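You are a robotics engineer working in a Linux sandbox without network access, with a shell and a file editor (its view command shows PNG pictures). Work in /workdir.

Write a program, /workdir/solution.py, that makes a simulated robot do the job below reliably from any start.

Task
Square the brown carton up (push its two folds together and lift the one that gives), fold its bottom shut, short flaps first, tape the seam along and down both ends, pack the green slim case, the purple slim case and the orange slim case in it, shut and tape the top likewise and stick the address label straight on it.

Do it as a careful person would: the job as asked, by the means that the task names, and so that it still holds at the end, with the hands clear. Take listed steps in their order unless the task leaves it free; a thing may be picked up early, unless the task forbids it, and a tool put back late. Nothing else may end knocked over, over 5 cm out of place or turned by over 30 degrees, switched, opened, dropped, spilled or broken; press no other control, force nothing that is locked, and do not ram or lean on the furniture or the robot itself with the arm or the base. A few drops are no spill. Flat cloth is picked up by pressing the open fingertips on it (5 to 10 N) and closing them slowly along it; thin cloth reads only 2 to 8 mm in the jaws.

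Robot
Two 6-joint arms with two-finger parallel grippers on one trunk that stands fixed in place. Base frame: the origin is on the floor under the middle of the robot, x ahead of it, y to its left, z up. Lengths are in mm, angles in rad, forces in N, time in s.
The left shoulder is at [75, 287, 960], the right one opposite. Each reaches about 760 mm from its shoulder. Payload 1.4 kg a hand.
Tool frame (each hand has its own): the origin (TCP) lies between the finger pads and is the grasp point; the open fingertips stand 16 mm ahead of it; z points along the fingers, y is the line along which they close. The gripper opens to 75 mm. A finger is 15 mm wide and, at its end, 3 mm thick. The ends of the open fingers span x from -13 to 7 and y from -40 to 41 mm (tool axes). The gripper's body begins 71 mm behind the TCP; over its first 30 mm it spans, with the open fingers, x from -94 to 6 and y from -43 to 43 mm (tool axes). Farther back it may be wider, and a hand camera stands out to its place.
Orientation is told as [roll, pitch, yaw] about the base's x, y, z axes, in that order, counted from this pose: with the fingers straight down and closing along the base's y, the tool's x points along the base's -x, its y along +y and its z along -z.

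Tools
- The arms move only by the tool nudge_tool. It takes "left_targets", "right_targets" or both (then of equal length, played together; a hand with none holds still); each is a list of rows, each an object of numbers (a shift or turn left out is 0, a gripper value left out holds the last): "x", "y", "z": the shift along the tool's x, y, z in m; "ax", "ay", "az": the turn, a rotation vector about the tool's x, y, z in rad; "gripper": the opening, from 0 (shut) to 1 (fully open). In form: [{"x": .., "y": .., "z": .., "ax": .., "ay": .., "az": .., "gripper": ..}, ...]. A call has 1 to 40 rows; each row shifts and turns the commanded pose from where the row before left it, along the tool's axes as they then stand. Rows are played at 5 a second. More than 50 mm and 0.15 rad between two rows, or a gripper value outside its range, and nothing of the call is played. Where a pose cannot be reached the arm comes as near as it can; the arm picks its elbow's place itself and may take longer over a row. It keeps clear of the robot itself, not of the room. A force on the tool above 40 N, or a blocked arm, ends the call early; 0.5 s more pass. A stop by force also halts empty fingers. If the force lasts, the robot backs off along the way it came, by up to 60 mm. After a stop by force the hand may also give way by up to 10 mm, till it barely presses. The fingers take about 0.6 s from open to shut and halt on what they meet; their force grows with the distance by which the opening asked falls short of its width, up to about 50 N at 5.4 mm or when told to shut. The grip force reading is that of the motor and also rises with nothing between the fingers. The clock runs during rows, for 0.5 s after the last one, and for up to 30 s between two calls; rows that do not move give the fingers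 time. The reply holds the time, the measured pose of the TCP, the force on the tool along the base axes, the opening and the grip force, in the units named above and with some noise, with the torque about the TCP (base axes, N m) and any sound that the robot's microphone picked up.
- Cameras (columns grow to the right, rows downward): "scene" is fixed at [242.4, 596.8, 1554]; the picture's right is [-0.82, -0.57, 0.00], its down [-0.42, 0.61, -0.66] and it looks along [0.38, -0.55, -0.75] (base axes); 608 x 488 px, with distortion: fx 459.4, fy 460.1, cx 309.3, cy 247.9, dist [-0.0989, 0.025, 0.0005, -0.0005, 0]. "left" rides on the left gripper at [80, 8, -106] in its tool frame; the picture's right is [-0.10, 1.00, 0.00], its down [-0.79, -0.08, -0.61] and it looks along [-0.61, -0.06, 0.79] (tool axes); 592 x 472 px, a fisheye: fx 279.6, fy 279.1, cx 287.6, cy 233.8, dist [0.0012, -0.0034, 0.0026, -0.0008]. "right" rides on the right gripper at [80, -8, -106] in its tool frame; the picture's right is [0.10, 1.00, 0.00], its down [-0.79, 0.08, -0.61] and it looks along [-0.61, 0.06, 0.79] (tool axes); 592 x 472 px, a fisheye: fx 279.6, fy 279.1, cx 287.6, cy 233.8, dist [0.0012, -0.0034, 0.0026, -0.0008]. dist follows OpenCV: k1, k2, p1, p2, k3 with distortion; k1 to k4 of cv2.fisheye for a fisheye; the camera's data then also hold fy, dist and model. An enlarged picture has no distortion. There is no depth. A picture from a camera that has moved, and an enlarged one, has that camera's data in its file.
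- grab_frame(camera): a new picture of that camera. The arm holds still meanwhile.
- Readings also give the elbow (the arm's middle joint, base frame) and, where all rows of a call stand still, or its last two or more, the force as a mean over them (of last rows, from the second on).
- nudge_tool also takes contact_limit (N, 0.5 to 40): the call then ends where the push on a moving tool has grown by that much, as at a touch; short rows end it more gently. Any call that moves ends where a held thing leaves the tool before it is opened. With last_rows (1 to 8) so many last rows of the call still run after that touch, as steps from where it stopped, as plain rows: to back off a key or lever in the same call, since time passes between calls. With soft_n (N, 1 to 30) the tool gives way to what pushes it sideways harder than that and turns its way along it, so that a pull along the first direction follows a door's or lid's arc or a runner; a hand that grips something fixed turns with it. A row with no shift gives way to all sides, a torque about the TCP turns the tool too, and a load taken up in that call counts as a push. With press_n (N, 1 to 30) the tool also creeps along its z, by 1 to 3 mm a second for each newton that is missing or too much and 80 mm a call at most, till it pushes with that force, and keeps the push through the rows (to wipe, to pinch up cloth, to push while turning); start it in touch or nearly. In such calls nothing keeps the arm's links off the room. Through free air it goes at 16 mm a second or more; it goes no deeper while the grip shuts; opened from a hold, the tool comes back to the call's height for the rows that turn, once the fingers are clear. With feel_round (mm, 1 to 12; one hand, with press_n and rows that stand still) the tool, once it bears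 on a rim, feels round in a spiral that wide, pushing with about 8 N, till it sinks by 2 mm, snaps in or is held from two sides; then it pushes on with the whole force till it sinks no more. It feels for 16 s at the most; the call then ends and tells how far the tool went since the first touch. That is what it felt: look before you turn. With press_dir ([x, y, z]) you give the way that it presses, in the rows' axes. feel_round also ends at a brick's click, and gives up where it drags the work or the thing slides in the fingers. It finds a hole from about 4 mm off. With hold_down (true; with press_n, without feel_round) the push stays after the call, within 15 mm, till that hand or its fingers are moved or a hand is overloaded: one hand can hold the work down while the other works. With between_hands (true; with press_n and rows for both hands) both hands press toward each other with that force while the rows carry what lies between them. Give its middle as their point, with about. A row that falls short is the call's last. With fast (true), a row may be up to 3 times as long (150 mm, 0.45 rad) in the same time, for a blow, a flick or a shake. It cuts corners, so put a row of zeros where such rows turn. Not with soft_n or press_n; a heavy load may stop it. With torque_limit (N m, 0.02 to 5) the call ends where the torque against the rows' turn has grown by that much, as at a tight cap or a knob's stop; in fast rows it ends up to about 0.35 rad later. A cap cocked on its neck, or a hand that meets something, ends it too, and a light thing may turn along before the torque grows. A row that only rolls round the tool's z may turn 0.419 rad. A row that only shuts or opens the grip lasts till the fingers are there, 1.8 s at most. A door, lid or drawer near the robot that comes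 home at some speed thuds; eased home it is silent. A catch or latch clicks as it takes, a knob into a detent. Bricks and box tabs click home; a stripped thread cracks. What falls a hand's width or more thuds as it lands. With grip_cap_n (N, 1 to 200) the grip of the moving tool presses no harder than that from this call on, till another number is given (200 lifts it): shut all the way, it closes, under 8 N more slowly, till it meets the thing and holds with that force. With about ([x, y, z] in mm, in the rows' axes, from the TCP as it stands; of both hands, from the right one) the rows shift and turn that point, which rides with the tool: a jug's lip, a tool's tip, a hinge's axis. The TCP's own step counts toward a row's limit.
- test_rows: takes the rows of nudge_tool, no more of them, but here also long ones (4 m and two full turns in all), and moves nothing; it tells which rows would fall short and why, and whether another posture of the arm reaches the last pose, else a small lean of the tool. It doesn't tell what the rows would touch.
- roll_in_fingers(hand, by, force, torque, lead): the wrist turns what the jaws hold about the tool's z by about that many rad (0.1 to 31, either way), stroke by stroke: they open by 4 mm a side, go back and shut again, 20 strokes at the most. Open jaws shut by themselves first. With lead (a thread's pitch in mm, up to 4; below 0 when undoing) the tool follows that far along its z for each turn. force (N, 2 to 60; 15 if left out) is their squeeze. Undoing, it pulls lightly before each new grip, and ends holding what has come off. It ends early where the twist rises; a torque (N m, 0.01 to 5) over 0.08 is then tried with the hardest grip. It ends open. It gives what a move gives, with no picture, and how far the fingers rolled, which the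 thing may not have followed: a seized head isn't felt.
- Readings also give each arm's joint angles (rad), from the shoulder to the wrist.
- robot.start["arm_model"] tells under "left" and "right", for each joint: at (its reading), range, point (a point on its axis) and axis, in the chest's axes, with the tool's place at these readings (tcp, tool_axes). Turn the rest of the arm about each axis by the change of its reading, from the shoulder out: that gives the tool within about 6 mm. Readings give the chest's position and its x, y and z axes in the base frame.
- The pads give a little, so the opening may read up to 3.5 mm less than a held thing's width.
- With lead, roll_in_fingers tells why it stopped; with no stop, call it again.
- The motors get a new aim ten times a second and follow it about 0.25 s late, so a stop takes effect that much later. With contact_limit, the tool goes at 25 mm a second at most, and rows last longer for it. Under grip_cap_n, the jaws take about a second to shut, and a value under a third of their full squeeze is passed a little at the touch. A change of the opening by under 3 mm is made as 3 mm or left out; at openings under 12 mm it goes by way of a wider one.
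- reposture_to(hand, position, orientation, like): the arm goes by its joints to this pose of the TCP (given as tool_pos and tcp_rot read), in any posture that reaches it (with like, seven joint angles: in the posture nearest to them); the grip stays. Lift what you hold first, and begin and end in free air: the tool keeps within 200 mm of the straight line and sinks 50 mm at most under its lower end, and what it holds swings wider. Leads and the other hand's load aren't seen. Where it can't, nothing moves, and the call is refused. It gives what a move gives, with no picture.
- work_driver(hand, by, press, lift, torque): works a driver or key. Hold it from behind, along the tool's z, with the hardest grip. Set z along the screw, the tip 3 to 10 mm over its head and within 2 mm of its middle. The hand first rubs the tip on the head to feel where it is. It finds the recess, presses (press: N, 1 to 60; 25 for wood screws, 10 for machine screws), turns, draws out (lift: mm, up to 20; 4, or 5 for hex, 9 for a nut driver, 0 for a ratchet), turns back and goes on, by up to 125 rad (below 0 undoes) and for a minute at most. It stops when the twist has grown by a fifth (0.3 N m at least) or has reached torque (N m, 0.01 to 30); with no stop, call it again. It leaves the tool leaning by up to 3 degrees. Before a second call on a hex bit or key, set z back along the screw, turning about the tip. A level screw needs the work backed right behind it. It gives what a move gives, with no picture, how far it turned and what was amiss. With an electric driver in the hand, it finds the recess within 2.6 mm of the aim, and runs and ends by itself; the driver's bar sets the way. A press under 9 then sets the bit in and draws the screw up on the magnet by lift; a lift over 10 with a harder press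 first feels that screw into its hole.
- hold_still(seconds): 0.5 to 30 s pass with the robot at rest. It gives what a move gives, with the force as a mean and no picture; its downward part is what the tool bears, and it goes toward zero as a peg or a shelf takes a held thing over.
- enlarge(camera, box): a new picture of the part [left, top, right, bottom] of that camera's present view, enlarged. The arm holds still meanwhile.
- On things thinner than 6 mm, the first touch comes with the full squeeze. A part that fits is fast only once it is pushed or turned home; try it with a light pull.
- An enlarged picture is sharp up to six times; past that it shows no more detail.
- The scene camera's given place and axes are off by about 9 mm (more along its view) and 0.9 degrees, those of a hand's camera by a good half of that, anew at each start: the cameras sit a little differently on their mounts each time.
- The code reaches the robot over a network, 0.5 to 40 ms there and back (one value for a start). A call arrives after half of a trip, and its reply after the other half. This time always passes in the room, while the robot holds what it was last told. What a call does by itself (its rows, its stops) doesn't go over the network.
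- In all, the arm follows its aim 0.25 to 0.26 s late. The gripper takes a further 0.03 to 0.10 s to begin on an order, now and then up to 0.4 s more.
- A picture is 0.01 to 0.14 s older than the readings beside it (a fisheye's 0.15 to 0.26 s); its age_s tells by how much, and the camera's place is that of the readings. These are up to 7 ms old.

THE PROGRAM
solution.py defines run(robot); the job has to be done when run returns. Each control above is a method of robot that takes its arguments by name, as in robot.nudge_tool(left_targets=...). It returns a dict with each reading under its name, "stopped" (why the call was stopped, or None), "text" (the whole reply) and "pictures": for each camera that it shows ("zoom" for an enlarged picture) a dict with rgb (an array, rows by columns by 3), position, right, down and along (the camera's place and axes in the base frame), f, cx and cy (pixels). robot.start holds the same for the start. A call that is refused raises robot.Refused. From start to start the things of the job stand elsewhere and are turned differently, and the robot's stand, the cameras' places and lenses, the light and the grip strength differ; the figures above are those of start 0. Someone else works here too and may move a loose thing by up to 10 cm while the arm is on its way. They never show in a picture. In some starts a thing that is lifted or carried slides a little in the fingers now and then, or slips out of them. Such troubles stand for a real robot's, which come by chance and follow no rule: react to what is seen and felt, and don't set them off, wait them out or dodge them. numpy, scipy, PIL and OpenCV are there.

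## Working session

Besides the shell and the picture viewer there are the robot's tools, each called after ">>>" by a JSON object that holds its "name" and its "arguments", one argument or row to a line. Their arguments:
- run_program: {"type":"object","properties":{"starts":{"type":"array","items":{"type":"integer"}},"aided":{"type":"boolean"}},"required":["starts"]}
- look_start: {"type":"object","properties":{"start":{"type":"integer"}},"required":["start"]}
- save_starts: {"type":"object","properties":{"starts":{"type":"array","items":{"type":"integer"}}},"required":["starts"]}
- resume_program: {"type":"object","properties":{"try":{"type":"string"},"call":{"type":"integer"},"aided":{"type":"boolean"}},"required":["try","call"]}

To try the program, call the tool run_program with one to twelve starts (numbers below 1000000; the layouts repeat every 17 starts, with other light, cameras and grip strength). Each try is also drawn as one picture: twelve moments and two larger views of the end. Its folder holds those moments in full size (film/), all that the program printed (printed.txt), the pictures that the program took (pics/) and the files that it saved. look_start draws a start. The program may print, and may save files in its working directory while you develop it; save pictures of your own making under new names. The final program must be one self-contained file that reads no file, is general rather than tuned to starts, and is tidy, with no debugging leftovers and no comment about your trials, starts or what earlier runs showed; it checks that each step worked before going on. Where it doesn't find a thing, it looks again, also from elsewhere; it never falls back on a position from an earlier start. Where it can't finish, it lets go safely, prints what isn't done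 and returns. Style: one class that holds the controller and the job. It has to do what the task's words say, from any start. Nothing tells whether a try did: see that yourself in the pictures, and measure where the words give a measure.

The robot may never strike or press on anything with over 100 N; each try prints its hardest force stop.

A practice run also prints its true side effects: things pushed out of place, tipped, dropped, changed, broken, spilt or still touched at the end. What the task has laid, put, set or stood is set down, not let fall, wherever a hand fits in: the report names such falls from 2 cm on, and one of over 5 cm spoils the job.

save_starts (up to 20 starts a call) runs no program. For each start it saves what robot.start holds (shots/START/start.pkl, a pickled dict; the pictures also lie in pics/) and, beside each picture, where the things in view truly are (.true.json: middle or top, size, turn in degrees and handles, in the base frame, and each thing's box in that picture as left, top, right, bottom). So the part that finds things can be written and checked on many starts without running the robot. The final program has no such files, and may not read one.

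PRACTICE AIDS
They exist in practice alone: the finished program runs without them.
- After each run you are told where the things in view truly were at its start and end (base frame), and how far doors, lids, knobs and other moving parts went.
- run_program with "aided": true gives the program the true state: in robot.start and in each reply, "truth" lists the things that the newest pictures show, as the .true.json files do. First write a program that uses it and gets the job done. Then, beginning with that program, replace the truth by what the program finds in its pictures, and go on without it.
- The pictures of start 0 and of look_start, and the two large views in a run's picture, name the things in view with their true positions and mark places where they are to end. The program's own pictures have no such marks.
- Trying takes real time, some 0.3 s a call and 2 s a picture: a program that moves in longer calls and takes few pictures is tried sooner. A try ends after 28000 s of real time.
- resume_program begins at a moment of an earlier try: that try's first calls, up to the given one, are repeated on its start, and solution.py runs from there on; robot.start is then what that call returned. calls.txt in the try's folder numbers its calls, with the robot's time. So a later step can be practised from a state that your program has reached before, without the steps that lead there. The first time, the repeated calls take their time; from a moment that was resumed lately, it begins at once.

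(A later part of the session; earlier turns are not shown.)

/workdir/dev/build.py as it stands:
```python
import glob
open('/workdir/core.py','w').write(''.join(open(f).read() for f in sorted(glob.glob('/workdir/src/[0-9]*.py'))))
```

```bash
cd /workdir; cp dev/clean129.py solution.py; for r in 134_start206 135_start204; do cut -c1-220 runs/$r/log.txt; cat runs/$r/printed.txt; grep -E "put_case|straddle|look_inside \[|spread" runs/$r/trace.txt | grep -v settle | cut -c1-150 | head -48; done
```

```text
resumed ('132_start206', 480) 0.65
    case in fingers green case [ 4.4  1.8 -7.8] [0.78, 0.81, 0.78] [8,17,-6]
    case in fingers purple case [ 5.   4.1 -3.8] [0.81, 0.84, 0.81] [7,19,-4]
  #556>> the right forearm leant on something, up to 5 N
  #557>> the right forearm leant on something, up to 5 N
    case in fingers orange case [ 0.   6.1 -6. ] [0.81, 0.84, 0.79] [8,18,-3]
CK 642 pack TRUE [379,56,792,1] B l90 r90 f90 b90 sq90 T l-1 r-2 f-1 b-1 t922
CK 666 job TRUE [379,56,792,1] B l90 r90 f90 b90 sq90 T l-1 r-2 f-1 b-1 t955
The carton is packed, taped and labelled.
-- look_inside []
#503 t748 straddle:764<take_case:1659<g:143 r p[213,-289,792] e[-2,0,0] r[0,1,-1] F[0,0,0] g68 m0.30
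#505 t750 straddle:764<take_case:1659<g:143 r p[216,-288,755] e[0,1,-1] r[0,0,1] F[0,0,1] g68 m0.30
#508 t759 put_case:1689<g:143<pack:1765 r p[346,-186,994] e[0,0,-1] r[0,0,0] F[0,0,1] g55 m0.43
#509 t762 put_case:1690<g:143<pack:1765 r p[381,17,995] e[-4,3,0] r[0,0,0] F[1,0,0] g55 m0.13
#515 t765 put_case:1696<g:143<pack:1765 r p[386,52,913] e[2,0,2] r[0,0,0] F[0,0,-1] g55 m0.43
#516 t767 put_case:1696<g:143<pack:1765 r p[371,51,822] e[1,-1,1] r[0,-1,0] F[0,0,0] g55 m0.46
#517 t770 put_case:1701<g:143<pack:1765 r p[371,54,787] e[1,2,7] r[0,0,0] F[0,0,-2] g55 m0.49
#518 t771 put_case:1703<g:143<pack:1765 r p[371,55,768] e[2,4,7] r[1,0,0] F[0,0,-2] g55 m0.49
#519 t773 put_case:1709<g:143<pack:1765 r p[372,56,768] e[1,1,0] r[0,0,0] F[0,0,0] g66 m0.50
#520 t775 leave_carton:1722<put_case:1710<g:143 r p[373,54,844] e[0,-2,-6] r[-1,0,0] F[0,0,2] g66 m0.41
#521 t778 leave_carton:1722<put_case:1710<g:143 r p[384,57,956] e[0,1,-5] r[0,0,0] F[0,-1,1] g0 m0.37
#522 t780 put_case:1711<g:143<pack:1765 r p[385,56,956] e[0,0,-4] r[-1,0,0] F[0,0,1] g0 m0.37
-- put_case None
-- look_inside [np.float64(44.99576370590214)]
#542 t795 straddle:764<take_case:1659<g:143 r p[338,-214,792] e[-1,0,1] r[0,0,0] F[0,0,-1] g68 m0.72
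#543 t796 straddle:764<take_case:1659<g:143 r p[340,-213,757] e[0,0,0] r[0,0,0] F[0,0,0] g68 m0.72
#546 t805 put_case:1689<g:143<pack:1765 r p[351,-177,994] e[-2,0,-2] r[0,1,0] F[0,0,1] g52 m0.43
#547 t807 put_case:1690<g:143<pack:1765 r p[383,26,995] e[-4,2,0] r[0,0,0] F[1,0,0] g52 m0.09
#553 t811 put_case:1696<g:143<pack:1765 r p[388,-10,911] e[0,2,1] r[0,0,0] F[0,0,0] g52 m0.14
#554 t813 put_case:1696<g:143<pack:1765 r p[373,-12,821] e[-1,0,1] r[0,0,0] F[0,0,0] g52 m0.17
#555 t816 put_case:1701<g:143<pack:1765 r p[377,-9,785] e[4,3,5] r[1,-1,0] F[0,0,-2] g52 m0.27
#556 t817 put_case:1703<g:143<pack:1765 r p[387,-2,776] e[13,11,14] r[3,-3,0] F[-1,-1,-5] g52 m0.32
#557 t819 put_case:1709<g:143<pack:1765 r p[389,1,775] e[2,2,-1] r[1,0,0] F[0,0,0] g63 m0.35
#558 t821 leave_carton:1722<put_case:1710<g:143 r p[377,0,846] e[0,-1,-4] r[0,1,0] F[0,0,1] g63 m0.23
#559 t824 leave_carton:1722<put_case:1710<g:143 r p[388,1,955] e[0,1,-6] r[0,0,0] F[0,0,2] g0 m0.20
#560 t825 put_case:1711<g:143<pack:1765 r p[389,1,955] e[1,0,-5] r[0,0,0] F[0,0,2] g0 m0.20
-- put_case None
-- look_inside [np.float64(-25.887604641985934), np.float64(45.253921091475874)]
#564 t831 spread_cases:1739<pack:1756<g:143 r p[370,34,797] e[-2,0,2] r[0,0,0] F[0,0,-1] g0 m0.37
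#569 t836 spread_cases:1741<pack:1756<g:143 r p[375,35,768] e[3,2,9] r[1,-1,0] F[0,0,-3] g0 m0.48
#570 t839 spread_cases:1743<pack:1756<g:143 r p[378,31,765] e[5,8,4] r[2,-1,0] F[0,-1,-1] g55 m0.50
#571 t841 spread_cases:1744<pack:1756<g:143 r p[379,32,764] e[7,9,2] r[2,-2,0] F[-1,-1,0] g45 m0.50
#572 t843 leave_carton:1722<spread_cases:1745<pack:1756 r p[374,32,844] e[-2,0,-6] r[0,1,0] F[0,0,2] g45 m0.28
#573 t845 leave_carton:1722<spread_cases:1745<pack:1756 r p[386,34,961] e[-1,1,1] r[0,0,0] F[0,0,0] g0 m0.25
-- look_inside [np.float64(-51.84793997093278), np.float64(70.8801341953658)]
#614 t881 straddle:764<take_case:1659<g:143 r p[362,-231,792] e[-2,-1,1] r[0,0,0] F[0,0,-1] g68 m0.76
#616 t883 straddle:764<take_case:1659<g:143 r p[361,-231,755] e[-2,-1,-1] r[0,0,0] F[0,0,1] g68 m0.76
#621 t893 put_case:1689<g:143<pack:1765 r p[345,-163,997] e[-1,1,1] r[0,0,0] F[0,0,-1] g52 m0.45
#622 t896 put_case:1690<g:143<pack:1765 r p[391,38,998] e[-2,4,2] r[1,0,0] F[0,0,-1] g52 m0.06
#628 t899 put_case:1696<g:143<pack:1765 r p[387,44,912] e[-1,0,1] r[0,0,1] F[0,0,0] g52 m0.24
#629 t901 put_case:1696<g:143<pack:1765 r p[374,46,823] e[1,2,3] r[0,-1,0] F[0,0,-1] g52 m0.29
#632 t905 put_case:1701<g:143<pack:1765 r p[373,39,783] e[0,-5,3] r[0,0,0] F[0,1,-1] g52 m0.39
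#633 t907 put_case:1703<g:143<pack:1765 r p[373,37,772] e[0,-7,11] r[0,0,0] F[0,2,-4] g52 m0.44
#634 t908 put_case:1709<g:143<pack:1765 r p[376,38,770] e[3,1,-2] r[1,0,0] F[0,0,1] g56 m0.42
#635 t910 leave_carton:1722<put_case:1710<g:143 r p[375,38,846] e[-1,0,-5] r[0,0,0] F[0,0,1] g56 m0.27
#636 t913 leave_carton:1722<put_case:1710<g:143 r p[386,39,956] e[-2,2,-4] r[0,1,0] F[0,0,1] g0 m0.21
#637 t915 put_case:1711<g:143<pack:1765 r p[386,39,956] e[-2,1,-4] r[0,1,0] F[0,0,1] g0 m0.21
resumed ('132_start204', 631) 0.24
    case in fingers green case [-1.2 -4.5 -2.2] [0.71, 0.73, 0.67] [-3,4,-3]
    case in fingers purple case [ 0.3  1.  -3. ] [0.76, 0.79, 0.74] [0,3,1]
    case in fingers orange case [ 0.   2.5 -2. ] [0.74, 0.77, 0.72] [-2,2,4]
CK 867 pack TRUE [410,52,792,-1] B l90 r90 f90 b90 sq90 T l-2 r-1 f-1 b-1 t1224
CK 890 job TRUE [410,52,792,-1] B l90 r90 f90 b90 sq90 T l-2 r-1 f-1 b-1 t1257
The carton is packed, taped and labelled.
-- look_inside []
#700 t1018 straddle:764<take_case:1659<g:143 r p[408,-214,789] e[-4,-1,0] r[0,0,0] F[1,0,0] g68 m0.76
#703 t1022 straddle:764<take_case:1659<g:143 r p[412,-214,751] e[0,-2,-3] r[0,0,0] F[0,0,2] g68 m0.87
#707 t1031 put_case:1689<g:143<pack:1765 r p[391,-153,993] e[-3,-1,-1] r[0,0,0] F[1,0,0] g52 m0.65
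#708 t1034 put_case:1690<g:143<pack:1765 r p[433,48,994] e[-3,1,1] r[0,0,0] F[1,0,0] g52 m0.16
#714 t1038 put_case:1696<g:143<pack:1765 r p[439,89,909] e[3,4,1] r[1,0,0] F[0,-1,0] g52 m0.10
#722 t1047 put_case:1696<g:143<pack:1765 r p[418,83,813] e[-4,-2,-6] r[-1,1,0] F[0,0,1] g52 m0.11
#727 t1053 put_case:1701<g:143<pack:1765 r p[421,87,784] e[-1,2,5] r[0,0,0] F[0,0,-1] g52 m0.08
#728 t1054 put_case:1703<g:143<pack:1765 r p[418,87,766] e[0,2,6] r[0,0,0] F[0,0,-2] g52 m0.03
#729 t1056 put_case:1709<g:143<pack:1765 r p[418,87,765] e[0,0,-1] r[0,0,0] F[0,0,0] g63 m0.04
#730 t1058 leave_carton:1722<put_case:1710<g:143 r p[424,88,842] e[-1,1,-6] r[-1,1,0] F[0,-1,2] g63 m0.08
#731 t1061 leave_carton:1722<put_case:1710<g:143 r p[437,88,958] e[1,2,0] r[0,0,0] F[0,0,0] g0 m0.06
#732 t1063 put_case:1711<g:143<pack:1765 r p[437,88,958] e[1,1,0] r[0,0,0] F[0,0,0] g0 m0.06
-- put_case None
-- look_inside [np.float64(39.04860517621431)]
#752 t1080 straddle:764<take_case:1659<g:143 r p[487,-198,790] e[-1,0,1] r[0,0,0] F[0,0,0] g68 m0.56
#753 t1081 straddle:764<take_case:1659<g:143 r p[489,-198,756] e[0,1,2] r[0,0,0] F[0,0,-1] g68 m0.66
#756 t1090 put_case:1689<g:143<pack:1765 r p[394,-153,993] e[-1,-1,0] r[0,0,0] F[0,0,0] g51 m0.62
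#757 t1092 put_case:1690<g:143<pack:1765 r p[430,51,994] e[1,1,1] r[0,0,0] F[0,0,0] g51 m0.13
#763 t1096 put_case:1696<g:143<pack:1765 r p[434,15,910] e[3,2,2] r[1,0,0] F[0,0,0] g51 m0.12
#769 t1103 put_case:1696<g:143<pack:1765 r p[411,10,819] e[-5,-3,0] r[0,1,0] F[1,0,0] g51 m0.16
#771 t1106 put_case:1701<g:143<pack:1765 r p[410,10,772] e[-6,-3,-6] r[0,2,0] F[1,0,2] g51 m0.14
#772 t1108 put_case:1703<g:143<pack:1765 r p[417,16,770] e[2,3,11] r[1,0,0] F[0,0,-3] g51 m0.05
#773 t1110 put_case:1709<g:143<pack:1765 r p[415,16,770] e[-2,-1,0] r[0,1,0] F[0,0,0] g62 m0.04
#774 t1112 leave_carton:1722<put_case:1710<g:143 r p[421,16,845] e[2,0,-3] r[0,0,0] F[0,0,1] g62 m0.06
#775 t1114 leave_carton:1722<put_case:1710<g:143 r p[431,18,957] e[1,2,-2] r[0,0,0] F[0,0,1] g0 m0.04
#776 t1116 put_case:1711<g:143<pack:1765 r p[432,18,957] e[1,2,-2] r[0,0,0] F[0,0,1] g0 m0.04
-- put_case None
-- look_inside [np.float64(-37.27011011737828), np.float64(31.521421916596886)]
#780 t1122 spread_cases:1739<pack:1756<g:143 r p[406,47,797] e[0,1,3] r[1,0,0] F[0,0,-1] g0 m0.08
#784 t1126 spread_cases:1741<pack:1756<g:143 r p[405,49,766] e[4,4,8] r[1,-1,-1] F[0,0,-2] g0 m0.13
#785 t1128 spread_cases:1743<pack:1756<g:143 r p[406,50,768] e[4,2,9] r[1,-1,0] F[0,0,-2] g56 m0.08
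#786 t1130 spread_cases:1744<pack:1756<g:143 r p[405,50,768] e[4,2,8] r[1,-1,0] F[0,0,-2] g45 m0.08
#787 t1133 leave_carton:1722<spread_cases:1745<pack:1756 r p[414,47,841] e[-4,-4,-7] r[-1,1,0] F[0,0,2] g45 m0.10
#788 t1136 leave_carton:1722<spread_cases:1745<pack:1756 r p[421,51,953] e[0,1,-5] r[0,1,0] F[0,0,1] g0 m0.05
-- look_inside [np.float64(-60.26213132569609), np.float64(58.631672204828966)]
#833 t1176 straddle:764<take_case:1659<g:143 r p[511,-233,791] e[-2,2,2] r[0,0,0] F[0,0,-1] g68 m0.46
#836 t1179 straddle:764<take_case:1659<g:143 r p[512,-237,752] e[-1,-1,-2] r[0,0,0] F[0,0,1] g68 m0.56
#844 t1192 put_case:1689<g:143<pack:1765 r p[369,-152,1000] e[-2,-2,7] r[1,-1,1] F[2,1,-3] g51 m0.55
#845 t1195 put_case:1690<g:143<pack:1765 r p[416,50,995] e[-1,2,2] r[1,0,0] F[0,0,0] g51 m0.05
#851 t1198 put_case:1696<g:143<pack:1765 r p[403,45,904] e[-1,-2,-5] r[0,1,0] F[0,0,1] g51 m0.15
#854 t1202 put_case:1696<g:143<pack:1765 r p[389,48,815] e[-2,-1,-3] r[0,0,0] F[0,0,1] g51 m0.15
#857 t1206 put_case:1701<g:143<pack:1765 r p[387,49,785] e[-3,1,6] r[1,1,0] F[0,0,-2] g51 m0.24
#858 t1208 put_case:1703<g:143<pack:1765 r p[390,51,769] e[0,3,10] r[2,0,0] F[0,0,-3] g51 m0.28
#859 t1210 put_case:1709<g:143<pack:1765 r p[389,51,767] e[-1,0,-2] r[0,0,0] F[0,0,1] g56 m0.30
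#860 t1212 leave_carton:1722<put_case:1710<g:143 r p[392,50,844] e[-2,-1,-4] r[0,0,0] F[0,0,1] g56 m0.09
#861 t1214 leave_carton:1722<put_case:1710<g:143 r p[403,52,959] e[-2,2,0] r[1,0,0] F[0,0,0] g0 m0.07
#862 t1216 put_case:1711<g:143<pack:1765 r p[403,52,959] e[-2,2,0] r[1,0,0] F[0,0,0] g0 m0.07
```

```bash
cd /workdir; python3 dev/build.py; cp core.py dev/clean136.py; rm -rf src136; cp -r src src136; cp core.py solution.py; python3 -m pyflakes solution.py 2>&1 | head; python3 -c "
import ast;s=open('solution.py').read();ast.parse(s);print(len(s.splitlines()),max(map(len,s.splitlines())))"; grep -n -E "open\(|pickle|truth|/workdir" solution.py
```

```text
python3.13: No module named pyflakes
1957 137
1107:    def lies_open(self, lower):
1157:        if 'carton' not in self.places or self.lies_open(0):
1572:        if not self.lies_open(90):
1577:        if self.lies_open(90):
```

>>> {"name": "run_program", "arguments": {
  "starts": [125,126,127,128,129,130,131,132,133,134,135,136]
}}

```text
start 125: the program ran to its end; ended at 1325 s after 895 calls; force stops 0; side effects: none; picture: runs/136_start125/film.png
truly, at the start (base frame, mm): brown carton middle [514.0, 188.0, 742.0], turned -97.0 degrees; green slim case middle [299.0, -258.0, 759.0], turned -104.0 degrees; brown carton inside top [470.0, 194.0, 828.0], turned -97.0 degrees; purple slim case middle [405.0, -214.0, 759.0], turned -85.0 degrees; orange slim case middle [536.0, -206.0, 759.0], turned -105.0 degrees; address label middle [666.0, -165.0, 815.0], turned -115.0 degrees; brown carton back bottom flap middle [400.0, 31.0, 752.0], turned to 0.0 degrees (shut 90.0, open 0.0); brown carton front bottom flap middle [421.0, 200.0, 742.0], turned to 0.0 degrees (shut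 90.0, open 0.0); brown carton left bottom flap middle [428.0, 224.0, 749.0], turned to 0.0 degrees (shut 90.0, open 0.0); brown carton back wall middle [493.0, 20.0, 752.0], turned to 178.0 degrees (shut 90.0, open 0.0); brown carton left wall middle [517.0, 213.0, 749.0], turned to 2.0 degrees (shut 90.0, open 0.0); brown carton back top flap middle [586.0, 8.0, 752.0], turned to 0.0 degrees (shut 90.0, open 0.0); brown carton front top flap middle [607.0, 177.0, 742.0], turned to 0.0 degrees (shut 90.0, open 0.0)
truly, at the end (base frame, mm): brown carton middle [340.0, 163.0, 792.0], turned 26.0 degrees; address label middle [357.0, 121.0, 845.0], turned -63.0 degrees; red tape gun middle [434.0, 498.0, 769.0], turned 21.0 degrees; brown carton left top flap middle [317.0, 55.0, 839.0], turned to 89.9 degrees (shut 90.0, open 0.0); brown carton left wall middle [278.0, 36.0, 792.0], turned to 89.7 degrees (shut 90.0, open 0.0); brown carton back top flap middle [398.0, 46.0, 843.0], turned to 90.1 degrees (shut 90.0, open 0.0); brown carton back wall middle [417.0, 7.0, 792.0], turned to 90.3 degrees (shut 90.0, open 0.0); brown carton front top flap middle [359.0, 124.0, 843.0], turned to 90.2 degrees (shut 90.0, open 0.0)
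truly, parts that move: brown carton back bottom flap turns from 90 (shut) to 0 (open) degrees: 0 at the start, -6.3 to 90.3 on the way, 90 at the end; brown carton front bottom flap turns from 90 (shut) to 0 (open) degrees: 0 at the start, -6 to 90.3 on the way, 90 at the end; brown carton left bottom flap turns from 90 (shut) to 0 (open) degrees: 0 at the start, -0.9 to 115.6 on the way, 89.7 at the end; brown carton back wall turns from 90 (shut) to 0 (open) degrees: 178 at the start, 45 to 178 on the way, 90.3 at the end; brown carton left wall turns from 90 (shut) to 0 (open) degrees: 2 at the start, 2 to 135 on the way, 89.7 at the end; brown carton back top flap turns from 90 (shut) to 0 (open) degrees: 0 at the start, -5.4 to 90.3 on the way, 90.1 at the end; brown carton front top flap turns from 90 (shut) to 0 (open) degrees: 0 at the start, -7 to 90.3 on the way, 90.2 at the end; brown carton left top flap turns from 90 (shut) to 0 (open) degrees: 0 at the start, -0.3 to 120.3 on the way, 89.9 at the end
The carton is packed, taped and labelled.

start 126: the program ran to its end; ended at 1261 s after 848 calls; force stops 0; side effects: none; picture: runs/136_start126/film.png
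truly, at the start (base frame, mm): brown carton middle [429.0, 213.0, 742.0], turned -95.0 degrees; green slim case middle [267.0, -225.0, 759.0], turned -90.0 degrees; brown carton inside top [385.0, 217.0, 828.0], turned -95.0 degrees; purple slim case middle [351.0, -225.0, 759.0], turned -90.0 degrees; orange slim case middle [435.0, -225.0, 759.0], turned -90.0 degrees; address label middle [555.0, -230.0, 815.0], turned -90.0 degrees; brown carton back bottom flap middle [320.0, 53.0, 752.0], turned to 0.0 degrees (shut 90.0, open 0.0); brown carton right bottom flap middle [322.0, 28.0, 745.0], turned to -0.0 degrees (shut 90.0, open 0.0); brown carton front bottom flap middle [336.0, 222.0, 742.0], turned to 0.0 degrees (shut 90.0, open 0.0); brown carton left bottom flap middle [342.0, 247.0, 749.0], turned to 0.0 degrees (shut 90.0, open 0.0); brown carton back wall middle [413.0, 44.0, 752.0], turned to 178.0 degrees (shut 90.0, open 0.0); brown carton right wall middle [411.0, 19.0, 745.0], turned to 2.0 degrees (shut 90.0, open 0.0); brown carton left wall middle [432.0, 238.0, 749.0], turned to 2.0 degrees (shut 90.0, open 0.0); label feeder middle [581.0, -230.0, 777.0], turned -90.0 degrees; brown carton back top flap middle [507.0, 35.0, 752.0], turned to 0.0 degrees (shut 90.0, open 0.0); brown carton right top flap middle [501.0, 11.0, 745.0], turned to -0.0 degrees (shut 90.0, open 0.0)
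truly, at the end (base frame, mm): brown carton middle [351.0, 138.0, 792.0], turned 22.0 degrees; address label middle [367.0, 98.0, 845.0], turned -67.0 degrees; red tape gun middle [418.0, 437.0, 769.0], turned 13.0 degrees; brown carton left top flap middle [320.0, 32.0, 839.0], turned to 89.9 degrees (shut 90.0, open 0.0); brown carton back top flap middle [401.0, 17.0, 843.0], turned to 90.1 degrees (shut 90.0, open 0.0); brown carton left wall middle [280.0, 15.0, 792.0], turned to 89.6 degrees (shut 90.0, open 0.0); brown carton back wall middle [417.0, -23.0, 792.0], turned to 90.4 degrees (shut 90.0, open 0.0); label feeder middle [581.0, -230.0, 777.0], turned -90.0 degrees; brown carton front top flap middle [367.0, 98.0, 843.0], turned to 90.1 degrees (shut 90.0, open 0.0); brown carton right top flap middle [447.0, 83.0, 839.0], turned to 89.9 degrees (shut 90.0, open 0.0)
truly, parts that move: brown carton back bottom flap turns from 90 (shut) to 0 (open) degrees: 0 at the start, -6.8 to 90.3 on the way, 90.1 at the end; brown carton right bottom flap turns from 90 (shut) to 0 (open) degrees: -0 at the start, -1.2 to 121.9 on the way, 89.8 at the end; brown carton front bottom flap turns from 90 (shut) to 0 (open) degrees: 0 at the start, -6.2 to 90.3 on the way, 90 at the end; brown carton left bottom flap turns from 90 (shut) to 0 (open) degrees: 0 at the start, -0.9 to 116.6 on the way, 89.7 at the end; brown carton back wall turns from 90 (shut) to 0 (open) degrees: 178 at the start, 45 to 178 on the way, 90.4 at the end; brown carton right wall turns from 90 (shut) to 0 (open) degrees: 2 at the start, 2 to 135 on the way, 89.6 at the end; brown carton left wall turns from 90 (shut) to 0 (open) degrees: 2 at the start, 2 to 135 on the way, 89.6 at the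 end; brown carton back top flap turns from 90 (shut) to 0 (open) degrees: 0 at the start, -6.1 to 90.3 on the way, 90.1 at the end
The carton is packed, taped and labelled.

start 127: the program ran to its end; ended at 354 s after 215 calls; force stops 0; side effects: none; picture: runs/136_start127/film.png
truly, at the start (base frame, mm): brown carton middle [258.0, 387.0, 742.0], turned -76.0 degrees; green slim case middle [320.0, -18.0, 759.0], turned -43.0 degrees; brown carton inside top [215.0, 376.0, 828.0], turned -76.0 degrees; purple slim case middle [402.0, 20.0, 759.0], turned -39.0 degrees; orange slim case middle [565.0, 44.0, 759.0], turned 174.0 degrees; address label middle [470.0, 218.0, 815.0], turned -76.0 degrees; brown carton left wall middle [252.0, 411.0, 749.0], turned to 2.0 degrees (shut 90.0, open 0.0); brown carton left top flap middle [339.0, 432.0, 749.0], turned to 0.0 degrees (shut 90.0, open 0.0); brown carton front top flap middle [349.0, 409.0, 742.0], turned to 0.0 degrees (shut 90.0, open 0.0); brown carton left bottom flap middle [165.0, 390.0, 749.0], turned to 0.0 degrees (shut 90.0, open 0.0); brown carton front bottom flap middle [167.0, 365.0, 742.0], turned to 0.0 degrees (shut 90.0, open 0.0); brown carton right bottom flap middle [217.0, 176.0, 745.0], turned to -0.0 degrees (shut 90.0, open 0.0); brown carton back wall middle [298.0, 222.0, 752.0], turned to 178.0 degrees (shut 90.0, open 0.0); leaflet middle [489.0, 528.0, 873.0], turned -46.0 degrees; brown carton back top flap middle [389.0, 244.0, 752.0], turned to 0.0 degrees (shut 90.0, open 0.0); brown carton right wall middle [304.0, 197.0, 745.0], turned to 2.0 degrees (shut 90.0, open 0.0)
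truly, at the end (base frame, mm): brown carton middle [258.0, 387.0, 742.0], turned -76.0 degrees; green slim case middle [320.0, -18.0, 759.0], turned -43.0 degrees; brown carton inside top [215.0, 376.0, 828.0], turned -76.0 degrees; purple slim case middle [402.0, 20.0, 759.0], turned -39.0 degrees; orange slim case middle [565.0, 44.0, 759.0], turned 174.0 degrees; address label middle [470.0, 218.0, 815.0], turned -76.0 degrees; brown carton left wall middle [252.0, 411.0, 749.0], turned to 2.0 degrees (shut 90.0, open 0.0); brown carton left bottom flap middle [165.0, 390.0, 749.0], turned to 0.0 degrees (shut 90.0, open 0.0); brown carton front bottom flap middle [167.0, 365.0, 742.0], turned to 0.0 degrees (shut 90.0, open 0.0); brown carton left top flap middle [339.0, 432.0, 749.0], turned to 0.0 degrees (shut 90.0, open 0.0); brown carton front top flap middle [349.0, 409.0, 742.0], turned to 0.0 degrees (shut 90.0, open 0.0); leaflet middle [489.0, 528.0, 873.0], turned -46.0 degrees; red tape gun middle [18.0, 613.0, 769.0], turned 50.0 degrees; brown carton back wall middle [298.0, 222.0, 752.0], turned to 178.0 degrees (shut 90.0, open 0.0); brown carton back bottom flap middle [207.0, 199.0, 752.0], turned to 0.0 degrees (shut 90.0, open 0.0); brown carton back top flap middle [389.0, 244.0, 752.0], turned to 0.0 degrees (shut 90.0, open 0.0)
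truly, parts that move: brown carton left wall turns from 90 (shut) to 0 (open) degrees: 2 at the start, 2 to 2 on the way, 2 at the end; brown carton left top flap turns from 90 (shut) to 0 (open) degrees: 0 at the start, 0 to 0 on the way, 0 at the end; brown carton front top flap turns from 90 (shut) to 0 (open) degrees: 0 at the start, 0 to 0 on the way, 0 at the end; brown carton left bottom flap turns from 90 (shut) to 0 (open) degrees: 0 at the start, 0 to 0 on the way, 0 at the end; brown carton front bottom flap turns from 90 (shut) to 0 (open) degrees: 0 at the start, 0 to 0 on the way, 0 at the end; brown carton right bottom flap turns from 90 (shut) to 0 (open) degrees: -0 at the start, -0 to -0 on the way, -0 at the end; brown carton back wall turns from 90 (shut) to 0 (open) degrees: 178 at the start, 178 to 178 on the way, 178 at the end; brown carton back top flap turns from 90 (shut) to 0 (open) degrees: 0 at the start, 0 to 0 on the way, 0 at the end
Trouble: the tape gun was not found.
Trouble: the tape gun was not found.
Trouble: the tape gun was not found.
Trouble: the tape gun was not found.
Trouble: the tape gun was not found.
Trouble: the tape gun was not found.
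Not done: finding the things, squaring the carton up, shutting and taping the bottom, turning the carton over, packing the cases, shutting and taping the top, sticking the label on.

start 128: the program ran to its end; ended at 1294 s after 862 calls; force stops 0; side effects: none; picture: runs/136_start128/film.png
truly, at the start (base frame, mm): green slim case middle [353.0, -253.0, 759.0], turned -96.0 degrees; brown carton inside top [480.0, 176.0, 828.0], turned -117.0 degrees; purple slim case middle [445.0, -263.0, 759.0], turned -79.0 degrees; orange slim case middle [582.0, -227.0, 759.0], turned -90.0 degrees; address label middle [727.0, -215.0, 815.0], turned -111.0 degrees; brown carton back bottom flap middle [358.0, 48.0, 752.0], turned to 0.0 degrees (shut 90.0, open 0.0); brown carton right bottom flap middle [350.0, 24.0, 745.0], turned to -0.0 degrees (shut 90.0, open 0.0); brown carton right wall middle [429.0, -17.0, 745.0], turned to 2.0 degrees (shut 90.0, open 0.0); brown carton back wall middle [441.0, 5.0, 752.0], turned to 178.0 degrees (shut 90.0, open 0.0); brown carton front bottom flap middle [436.0, 199.0, 742.0], turned to 0.0 degrees (shut 90.0, open 0.0); brown carton left bottom flap middle [451.0, 220.0, 749.0], turned to 0.0 degrees (shut 90.0, open 0.0); brown carton right top flap middle [509.0, -59.0, 745.0], turned to -0.0 degrees (shut 90.0, open 0.0); brown carton back top flap middle [524.0, -38.0, 752.0], turned to 0.0 degrees (shut 90.0, open 0.0); brown carton left wall middle [531.0, 178.0, 749.0], turned to 2.0 degrees (shut 90.0, open 0.0); brown carton front top flap middle [603.0, 113.0, 742.0], turned to 0.0 degrees (shut 90.0, open 0.0); brown carton left top flap middle [611.0, 137.0, 749.0], turned to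 0.0 degrees (shut 90.0, open 0.0)
truly, at the end (base frame, mm): brown carton middle [352.0, 141.0, 792.0], turned 27.0 degrees; address label middle [375.0, 103.0, 845.0], turned -61.0 degrees; brown carton left top flap middle [331.0, 33.0, 839.0], turned to 89.9 degrees (shut 90.0, open 0.0); brown carton left wall middle [292.0, 13.0, 792.0], turned to 89.8 degrees (shut 90.0, open 0.0); brown carton back top flap middle [412.0, 26.0, 843.0], turned to 90.1 degrees (shut 90.0, open 0.0); brown carton back wall middle [431.0, -13.0, 792.0], turned to 90.2 degrees (shut 90.0, open 0.0); brown carton front top flap middle [372.0, 103.0, 843.0], turned to 90.2 degrees (shut 90.0, open 0.0); brown carton right top flap middle [453.0, 96.0, 839.0], turned to 89.9 degrees (shut 90.0, open 0.0)
truly, parts that move: brown carton back bottom flap turns from 90 (shut) to 0 (open) degrees: 0 at the start, -7 to 90.3 on the way, 90 at the end; brown carton right bottom flap turns from 90 (shut) to 0 (open) degrees: -0 at the start, -0 to 122.8 on the way, 89.7 at the end; brown carton right wall turns from 90 (shut) to 0 (open) degrees: 2 at the start, 2 to 135 on the way, 89.8 at the end; brown carton back wall turns from 90 (shut) to 0 (open) degrees: 178 at the start, 45 to 178 on the way, 90.2 at the end; brown carton front bottom flap turns from 90 (shut) to 0 (open) degrees: 0 at the start, -6.2 to 90.3 on the way, 90 at the end; brown carton left bottom flap turns from 90 (shut) to 0 (open) degrees: 0 at the start, -0.9 to 115.5 on the way, 89.7 at the end; brown carton right top flap turns from 90 (shut) to 0 (open) degrees: -0 at the start, -3.7 to 115.1 on the way, 89.9 at the end; brown carton back top flap turns from 90 (shut) to 0 (open) degrees: 0 at the start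, -6.3 to 90.3 on the way, 90.1 at the end
The carton is packed, taped and labelled.

start 129: the program ran to its end; ended at 1294 s after 865 calls; force stops 0; side effects: none; picture: runs/136_start129/film.png
truly, at the start (base frame, mm): brown carton middle [504.0, 167.0, 742.0], turned -113.0 degrees; green slim case middle [377.0, -252.0, 759.0], turned 94.0 degrees; brown carton inside top [463.0, 184.0, 828.0], turned -113.0 degrees; purple slim case middle [458.0, -203.0, 759.0], turned -85.0 degrees; orange slim case middle [538.0, -222.0, 759.0], turned -88.0 degrees; address label middle [625.0, -260.0, 815.0], turned -83.0 degrees; brown carton back bottom flap middle [352.0, 47.0, 752.0], turned to 0.0 degrees (shut 90.0, open 0.0); brown carton right bottom flap middle [346.0, 22.0, 745.0], turned to -0.0 degrees (shut 90.0, open 0.0); brown carton back wall middle [439.0, 11.0, 752.0], turned to 178.0 degrees (shut 90.0, open 0.0); brown carton front bottom flap middle [418.0, 203.0, 742.0], turned to 0.0 degrees (shut 90.0, open 0.0); brown carton right wall middle [429.0, -13.0, 745.0], turned to 2.0 degrees (shut 90.0, open 0.0); brown carton left bottom flap middle [431.0, 225.0, 749.0], turned to 0.0 degrees (shut 90.0, open 0.0); brown carton left wall middle [514.0, 190.0, 749.0], turned to 2.0 degrees (shut 90.0, open 0.0); brown carton back top flap middle [525.0, -26.0, 752.0], turned to 0.0 degrees (shut 90.0, open 0.0); brown carton front top flap middle [591.0, 131.0, 742.0], turned to 0.0 degrees (shut 90.0, open 0.0); brown carton left top flap middle [597.0, 156.0, 749.0], turned to 0.0 degrees (shut 90.0, open 0.0)
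truly, at the end (base frame, mm): brown carton middle [348.0, 145.0, 792.0], turned 25.0 degrees; address label middle [365.0, 104.0, 845.0], turned -66.0 degrees; brown carton left top flap middle [322.0, 37.0, 839.0], turned to 89.9 degrees (shut 90.0, open 0.0); brown carton back top flap middle [402.0, 26.0, 843.0], turned to 90.1 degrees (shut 90.0, open 0.0); brown carton left wall middle [282.0, 19.0, 792.0], turned to 90.2 degrees (shut 90.0, open 0.0); brown carton back wall middle [420.0, -13.0, 792.0], turned to 89.8 degrees (shut 90.0, open 0.0); brown carton front top flap middle [366.0, 106.0, 843.0], turned to 90.2 degrees (shut 90.0, open 0.0); brown carton right top flap middle [446.0, 95.0, 839.0], turned to 89.9 degrees (shut 90.0, open 0.0)
truly, parts that move: brown carton back bottom flap turns from 90 (shut) to 0 (open) degrees: 0 at the start, -6.6 to 90.3 on the way, 90.1 at the end; brown carton right bottom flap turns from 90 (shut) to 0 (open) degrees: -0 at the start, -0 to 123.9 on the way, 89.9 at the end; brown carton back wall turns from 90 (shut) to 0 (open) degrees: 178 at the start, 45 to 178 on the way, 89.8 at the end; brown carton front bottom flap turns from 90 (shut) to 0 (open) degrees: 0 at the start, -6.7 to 90.3 on the way, 90 at the end; brown carton right wall turns from 90 (shut) to 0 (open) degrees: 2 at the start, 2 to 135 on the way, 90.2 at the end; brown carton left bottom flap turns from 90 (shut) to 0 (open) degrees: 0 at the start, 0 to 115 on the way, 89.7 at the end; brown carton left wall turns from 90 (shut) to 0 (open) degrees: 2 at the start, 2 to 135 on the way, 90.2 at the end; brown carton back top flap turns from 90 (shut) to 0 (open) degrees: 0 at the start, -6.4 to 90.3 on the way, 90.1 at the end
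The carton is packed, taped and labelled.

start 130: the program ran to its end; ended at 1428 s after 965 calls; force stops 0; side effects: none; picture: runs/136_start130/film.png
truly, at the start (base frame, mm): brown carton middle [562.0, 231.0, 742.0], turned -107.0 degrees; green slim case middle [343.0, -229.0, 759.0], turned -107.0 degrees; brown carton inside top [519.0, 244.0, 828.0], turned -107.0 degrees; purple slim case middle [451.0, -175.0, 759.0], turned -90.0 degrees; orange slim case middle [535.0, -175.0, 759.0], turned -90.0 degrees; address label middle [655.0, -180.0, 815.0], turned -90.0 degrees; brown carton back bottom flap middle [421.0, 97.0, 752.0], turned to 0.0 degrees (shut 90.0, open 0.0); brown carton right bottom flap middle [417.0, 72.0, 745.0], turned to -0.0 degrees (shut 90.0, open 0.0); brown carton front bottom flap middle [472.0, 259.0, 742.0], turned to 0.0 degrees (shut 90.0, open 0.0); brown carton left bottom flap middle [484.0, 282.0, 749.0], turned to 0.0 degrees (shut 90.0, open 0.0); brown carton back wall middle [511.0, 69.0, 752.0], turned to 178.0 degrees (shut 90.0, open 0.0); brown carton right wall middle [503.0, 44.0, 745.0], turned to 2.0 degrees (shut 90.0, open 0.0); brown carton left wall middle [569.0, 255.0, 749.0], turned to 2.0 degrees (shut 90.0, open 0.0); brown carton back top flap middle [600.0, 40.0, 752.0], turned to 0.0 degrees (shut 90.0, open 0.0); brown carton front top flap middle [651.0, 202.0, 742.0], turned to 0.0 degrees (shut 90.0, open 0.0); brown carton left top flap middle [655.0, 227.0, 749.0], turned to 0.0 degrees (shut 90.0, open 0.0)
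truly, at the end (base frame, mm): brown carton middle [341.0, 147.0, 792.0], turned 25.0 degrees; address label middle [360.0, 102.0, 845.0], turned -66.0 degrees; brown carton left top flap middle [315.0, 39.0, 839.0], turned to 89.9 degrees (shut 90.0, open 0.0); brown carton back top flap middle [396.0, 29.0, 843.0], turned to 90.1 degrees (shut 90.0, open 0.0); brown carton left wall middle [276.0, 21.0, 792.0], turned to 90.1 degrees (shut 90.0, open 0.0); brown carton back wall middle [414.0, -10.0, 792.0], turned to 89.9 degrees (shut 90.0, open 0.0); brown carton front top flap middle [359.0, 108.0, 843.0], turned to 90.2 degrees (shut 90.0, open 0.0); red tape gun middle [509.0, 487.0, 769.0], turned 12.0 degrees; brown carton right top flap middle [439.0, 98.0, 839.0], turned to 89.9 degrees (shut 90.0, open 0.0)
truly, parts that move: brown carton back bottom flap turns from 90 (shut) to 0 (open) degrees: 0 at the start, -5.6 to 90.3 on the way, 90 at the end; brown carton right bottom flap turns from 90 (shut) to 0 (open) degrees: -0 at the start, -0 to 121.9 on the way, 89.7 at the end; brown carton front bottom flap turns from 90 (shut) to 0 (open) degrees: 0 at the start, -6 to 90.3 on the way, 90 at the end; brown carton left bottom flap turns from 90 (shut) to 0 (open) degrees: 0 at the start, -0.1 to 115.5 on the way, 89.7 at the end; brown carton back wall turns from 90 (shut) to 0 (open) degrees: 178 at the start, 45 to 178 on the way, 89.9 at the end; brown carton right wall turns from 90 (shut) to 0 (open) degrees: 2 at the start, 2 to 135 on the way, 90.1 at the end; brown carton left wall turns from 90 (shut) to 0 (open) degrees: 2 at the start, 2 to 135 on the way, 90.1 at the end; brown carton back top flap turns from 90 (shut) to 0 (open) degrees: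 0 at the start, -5.9 to 90.3 on the way, 90.1 at the end
Trouble: the arms were stopped: stopped in row 10 (left hand): the held thing left the tool; the commanded pose is now the measured one.
Trouble: the arms were stopped: stopped in row 7 (right hand): the held thing left the tool; the commanded pose is now the measured one.
The carton is packed, taped and labelled.

start 131: the program ran to its end; ended at 1329 s after 888 calls; force stops 0; side effects: none; picture: runs/136_start131/film.png
truly, at the start (base frame, mm): brown carton middle [471.0, 208.0, 742.0], turned -73.0 degrees; green slim case middle [318.0, -255.0, 759.0], turned 87.0 degrees; brown carton inside top [428.0, 195.0, 828.0], turned -73.0 degrees; purple slim case middle [437.0, -316.0, 759.0], turned -121.0 degrees; orange slim case middle [492.0, -133.0, 759.0], turned 26.0 degrees; address label middle [651.0, -179.0, 815.0], turned -50.0 degrees; brown carton left bottom flap middle [378.0, 206.0, 749.0], turned to 0.0 degrees (shut 90.0, open 0.0); brown carton front bottom flap middle [381.0, 181.0, 742.0], turned to 0.0 degrees (shut 90.0, open 0.0); brown carton back bottom flap middle [431.0, 18.0, 752.0], turned to 0.0 degrees (shut 90.0, open 0.0); brown carton left wall middle [464.0, 232.0, 749.0], turned to 2.0 degrees (shut 90.0, open 0.0); brown carton right bottom flap middle [442.0, -5.0, 745.0], turned to -0.0 degrees (shut 90.0, open 0.0); brown carton back wall middle [520.0, 45.0, 752.0], turned to 178.0 degrees (shut 90.0, open 0.0); brown carton left top flap middle [550.0, 258.0, 749.0], turned to 0.0 degrees (shut 90.0, open 0.0); brown carton front top flap middle [561.0, 235.0, 742.0], turned to 0.0 degrees (shut 90.0, open 0.0); brown carton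 back top flap middle [610.0, 73.0, 752.0], turned to 0.0 degrees (shut 90.0, open 0.0); label feeder middle [671.0, -162.0, 777.0], turned -50.0 degrees
truly, at the end (base frame, mm): brown carton middle [362.0, 123.0, 792.0], turned 21.0 degrees; address label middle [374.0, 81.0, 845.0], turned -69.0 degrees; brown carton left top flap middle [328.0, 18.0, 839.0], turned to 89.9 degrees (shut 90.0, open 0.0); brown carton back top flap middle [408.0, 1.0, 843.0], turned to 90.1 degrees (shut 90.0, open 0.0); brown carton left wall middle [288.0, 3.0, 792.0], turned to 89.7 degrees (shut 90.0, open 0.0); brown carton back wall middle [423.0, -39.0, 792.0], turned to 90.3 degrees (shut 90.0, open 0.0); red tape gun middle [490.0, 497.0, 769.0], turned 19.0 degrees; brown carton front top flap middle [377.0, 83.0, 843.0], turned to 90.1 degrees (shut 90.0, open 0.0); brown carton right top flap middle [457.0, 66.0, 839.0], turned to 89.9 degrees (shut 90.0, open 0.0)
truly, parts that move: brown carton left bottom flap turns from 90 (shut) to 0 (open) degrees: 0 at the start, -0.5 to 114.5 on the way, 89.7 at the end; brown carton front bottom flap turns from 90 (shut) to 0 (open) degrees: 0 at the start, -6 to 90.3 on the way, 90 at the end; brown carton back bottom flap turns from 90 (shut) to 0 (open) degrees: 0 at the start, -6.1 to 90.3 on the way, 90 at the end; brown carton left wall turns from 90 (shut) to 0 (open) degrees: 2 at the start, 2 to 132.7 on the way, 89.7 at the end; brown carton right bottom flap turns from 90 (shut) to 0 (open) degrees: -0 at the start, -0 to 121.1 on the way, 89.7 at the end; brown carton back wall turns from 90 (shut) to 0 (open) degrees: 178 at the start, 47.3 to 178 on the way, 90.3 at the end; brown carton left top flap turns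 from 90 (shut) to 0 (open) degrees: 0 at the start, -2.1 to 118.4 on the way, 89.9 at the end; brown carton front top flap turns from 90 (shut) to 0 (open) degrees: 0 at the start, -6.3 to 90.3 on the way, 90.1 at the end
The carton is packed, taped and labelled.

start 132: the program ran to its end; ended at 1345 s after 912 calls; force stops 0; side effects: none; picture: runs/136_start132/film.png
truly, at the start (base frame, mm): brown carton middle [527.0, 230.0, 742.0], turned -101.0 degrees; green slim case middle [343.0, -290.0, 759.0], turned 97.0 degrees; brown carton inside top [483.0, 239.0, 828.0], turned -101.0 degrees; purple slim case middle [433.0, -161.0, 759.0], turned -79.0 degrees; orange slim case middle [541.0, -141.0, 759.0], turned -85.0 degrees; address label middle [626.0, -148.0, 815.0], turned -90.0 degrees; brown carton back bottom flap middle [401.0, 82.0, 752.0], turned to 0.0 degrees (shut 90.0, open 0.0); brown carton front bottom flap middle [435.0, 249.0, 742.0], turned to 0.0 degrees (shut 90.0, open 0.0); brown carton back wall middle [493.0, 63.0, 752.0], turned to 178.0 degrees (shut 90.0, open 0.0); brown carton left bottom flap middle [443.0, 272.0, 749.0], turned to 0.0 degrees (shut 90.0, open 0.0); brown carton left wall middle [531.0, 255.0, 749.0], turned to 2.0 degrees (shut 90.0, open 0.0); brown carton back top flap middle [585.0, 45.0, 752.0], turned to 0.0 degrees (shut 90.0, open 0.0); brown carton front top flap middle [618.0, 212.0, 742.0], turned to 0.0 degrees (shut 90.0, open 0.0); brown carton left top flap middle [620.0, 237.0, 749.0], turned to 0.0 degrees (shut 90.0, open 0.0)
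truly, at the end (base frame, mm): brown carton middle [373.0, 137.0, 792.0], turned 26.0 degrees; address label middle [389.0, 99.0, 845.0], turned -65.0 degrees; brown carton left top flap middle [350.0, 29.0, 839.0], turned to 89.9 degrees (shut 90.0, open 0.0); brown carton left wall middle [311.0, 10.0, 792.0], turned to 89.9 degrees (shut 90.0, open 0.0); brown carton back top flap middle [431.0, 20.0, 843.0], turned to 89.9 degrees (shut 90.0, open 0.0); brown carton back wall middle [450.0, -19.0, 792.0], turned to 90.1 degrees (shut 90.0, open 0.0); brown carton front top flap middle [392.0, 98.0, 843.0], turned to 90.1 degrees (shut 90.0, open 0.0)
truly, parts that move: brown carton back bottom flap turns from 90 (shut) to 0 (open) degrees: 0 at the start, -5.5 to 90.3 on the way, 90 at the end; brown carton front bottom flap turns from 90 (shut) to 0 (open) degrees: 0 at the start, -6.4 to 90.3 on the way, 90 at the end; brown carton back wall turns from 90 (shut) to 0 (open) degrees: 178 at the start, 45.5 to 178 on the way, 90.1 at the end; brown carton left bottom flap turns from 90 (shut) to 0 (open) degrees: 0 at the start, -0.8 to 113.8 on the way, 89.7 at the end; brown carton left wall turns from 90 (shut) to 0 (open) degrees: 2 at the start, 2 to 134.5 on the way, 89.9 at the end; brown carton back top flap turns from 90 (shut) to 0 (open) degrees: 0 at the start, -6.9 to 90.2 on the way, 89.9 at the end; brown carton front top flap turns from 90 (shut) to 0 (open) degrees: 0 at the start, -6.7 to 90.3 on the way, 90.1 at the end; brown carton left top flap turns from 90 (shut) to 0 (open) degrees: 0 at the start, -2.7 to 118.6 on the way, 89.9 at the end
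The carton is packed, taped and labelled.

start 133: the program ran to its end; ended at 1417 s after 980 calls; force stops 0; side effects: none; picture: runs/136_start133/film.png
truly, at the start (base frame, mm): brown carton middle [473.0, 176.0, 742.0], turned -102.0 degrees; green slim case middle [363.0, -171.0, 759.0], turned 84.0 degrees; brown carton inside top [429.0, 185.0, 828.0], turned -102.0 degrees; purple slim case middle [458.0, -237.0, 759.0], turned -85.0 degrees; orange slim case middle [533.0, -243.0, 759.0], turned -90.0 degrees; address label middle [629.0, -176.0, 815.0], turned -72.0 degrees; brown carton front bottom flap middle [381.0, 195.0, 742.0], turned to 0.0 degrees (shut 90.0, open 0.0); brown carton left bottom flap middle [390.0, 219.0, 749.0], turned to 0.0 degrees (shut 90.0, open 0.0); brown carton back bottom flap middle [346.0, 29.0, 752.0], turned to 0.0 degrees (shut 90.0, open 0.0); brown carton left wall middle [478.0, 200.0, 749.0], turned to 2.0 degrees (shut 90.0, open 0.0); brown carton back wall middle [438.0, 10.0, 752.0], turned to 178.0 degrees (shut 90.0, open 0.0); brown carton left top flap middle [566.0, 182.0, 749.0], turned to 0.0 degrees (shut 90.0, open 0.0); brown carton front top flap middle [565.0, 156.0, 742.0], turned to 0.0 degrees (shut 90.0, open 0.0); brown carton back top flap middle [529.0, -10.0, 752.0], turned to 0.0 degrees (shut 90.0, open 0.0); red tape gun middle [525.0, 419.0, 769.0], turned 17.0 degrees
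truly, at the end (base frame, mm): brown carton middle [350.0, 146.0, 792.0], turned 25.0 degrees; address label middle [367.0, 101.0, 845.0], turned -68.0 degrees; brown carton left top flap middle [324.0, 37.0, 839.0], turned to 89.9 degrees (shut 90.0, open 0.0); brown carton left wall middle [285.0, 19.0, 792.0], turned to 90.7 degrees (shut 90.0, open 0.0); brown carton back top flap middle [403.0, 27.0, 843.0], turned to 90.1 degrees (shut 90.0, open 0.0); brown carton back wall middle [422.0, -12.0, 792.0], turned to 89.3 degrees (shut 90.0, open 0.0); red tape gun middle [516.0, 423.0, 769.0], turned 20.0 degrees; brown carton front top flap middle [368.0, 107.0, 843.0], turned to 90.1 degrees (shut 90.0, open 0.0); brown carton right top flap middle [448.0, 97.0, 839.0], turned to 89.9 degrees (shut 90.0, open 0.0)
truly, parts that move: brown carton front bottom flap turns from 90 (shut) to 0 (open) degrees: 0 at the start, -6.1 to 90.3 on the way, 90 at the end; brown carton left bottom flap turns from 90 (shut) to 0 (open) degrees: 0 at the start, -0.9 to 113.3 on the way, 89.7 at the end; brown carton back bottom flap turns from 90 (shut) to 0 (open) degrees: 0 at the start, -5.7 to 90.3 on the way, 90 at the end; brown carton left wall turns from 90 (shut) to 0 (open) degrees: 2 at the start, 2 to 135 on the way, 90.7 at the end; brown carton back wall turns from 90 (shut) to 0 (open) degrees: 178 at the start, 45 to 178 on the way, 89.3 at the end; brown carton left top flap turns from 90 (shut) to 0 (open) degrees: 0 at the start, -3.1 to 118.4 on the way, 89.9 at the end; brown carton front top flap turns from 90 (shut) to 0 (open) degrees: 0 at the start, -6.6 to 90.3 on the way, 90.1 at the end; brown carton back top flap turns from 90 (shut) to 0 (open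) degrees: 0 at the start, -6.4 to 90.3 on the way, 90.1 at the end
The carton is packed, taped and labelled.

start 134: the program ran to its end; ended at 4461 s after 3489 calls; force stops 0; side effects: none; picture: runs/136_start134/film.png
truly, at the start (base frame, mm): brown carton middle [447.0, 240.0, 742.0], turned -103.0 degrees; green slim case middle [306.0, -162.0, 759.0], turned -98.0 degrees; brown carton inside top [404.0, 250.0, 828.0], turned -103.0 degrees; purple slim case middle [440.0, -188.0, 759.0], turned -172.0 degrees; orange slim case middle [641.0, 48.0, 759.0], turned -72.0 degrees; address label middle [625.0, -177.0, 815.0], turned -114.0 degrees; brown carton back bottom flap middle [319.0, 95.0, 752.0], turned to 0.0 degrees (shut 90.0, open 0.0); brown carton right bottom flap middle [317.0, 69.0, 745.0], turned to -0.0 degrees (shut 90.0, open 0.0); brown carton back wall middle [410.0, 74.0, 752.0], turned to 178.0 degrees (shut 90.0, open 0.0); brown carton right wall middle [405.0, 50.0, 745.0], turned to 2.0 degrees (shut 90.0, open 0.0); brown carton front bottom flap middle [356.0, 261.0, 742.0], turned to 0.0 degrees (shut 90.0, open 0.0); brown carton left bottom flap middle [365.0, 284.0, 749.0], turned to 0.0 degrees (shut 90.0, open 0.0); brown carton left wall middle [453.0, 265.0, 749.0], turned to 2.0 degrees (shut 90.0, open 0.0); brown carton back top flap middle [502.0, 54.0, 752.0], turned to 0.0 degrees (shut 90.0, open 0.0); brown carton front top flap middle [539.0, 220.0, 742.0], turned to 0.0 degrees (shut 90.0, open 0.0); brown carton left top flap middle [541.0, 245.0, 749.0], turned to 0.0 degrees (shut 90.0, open 0.0)
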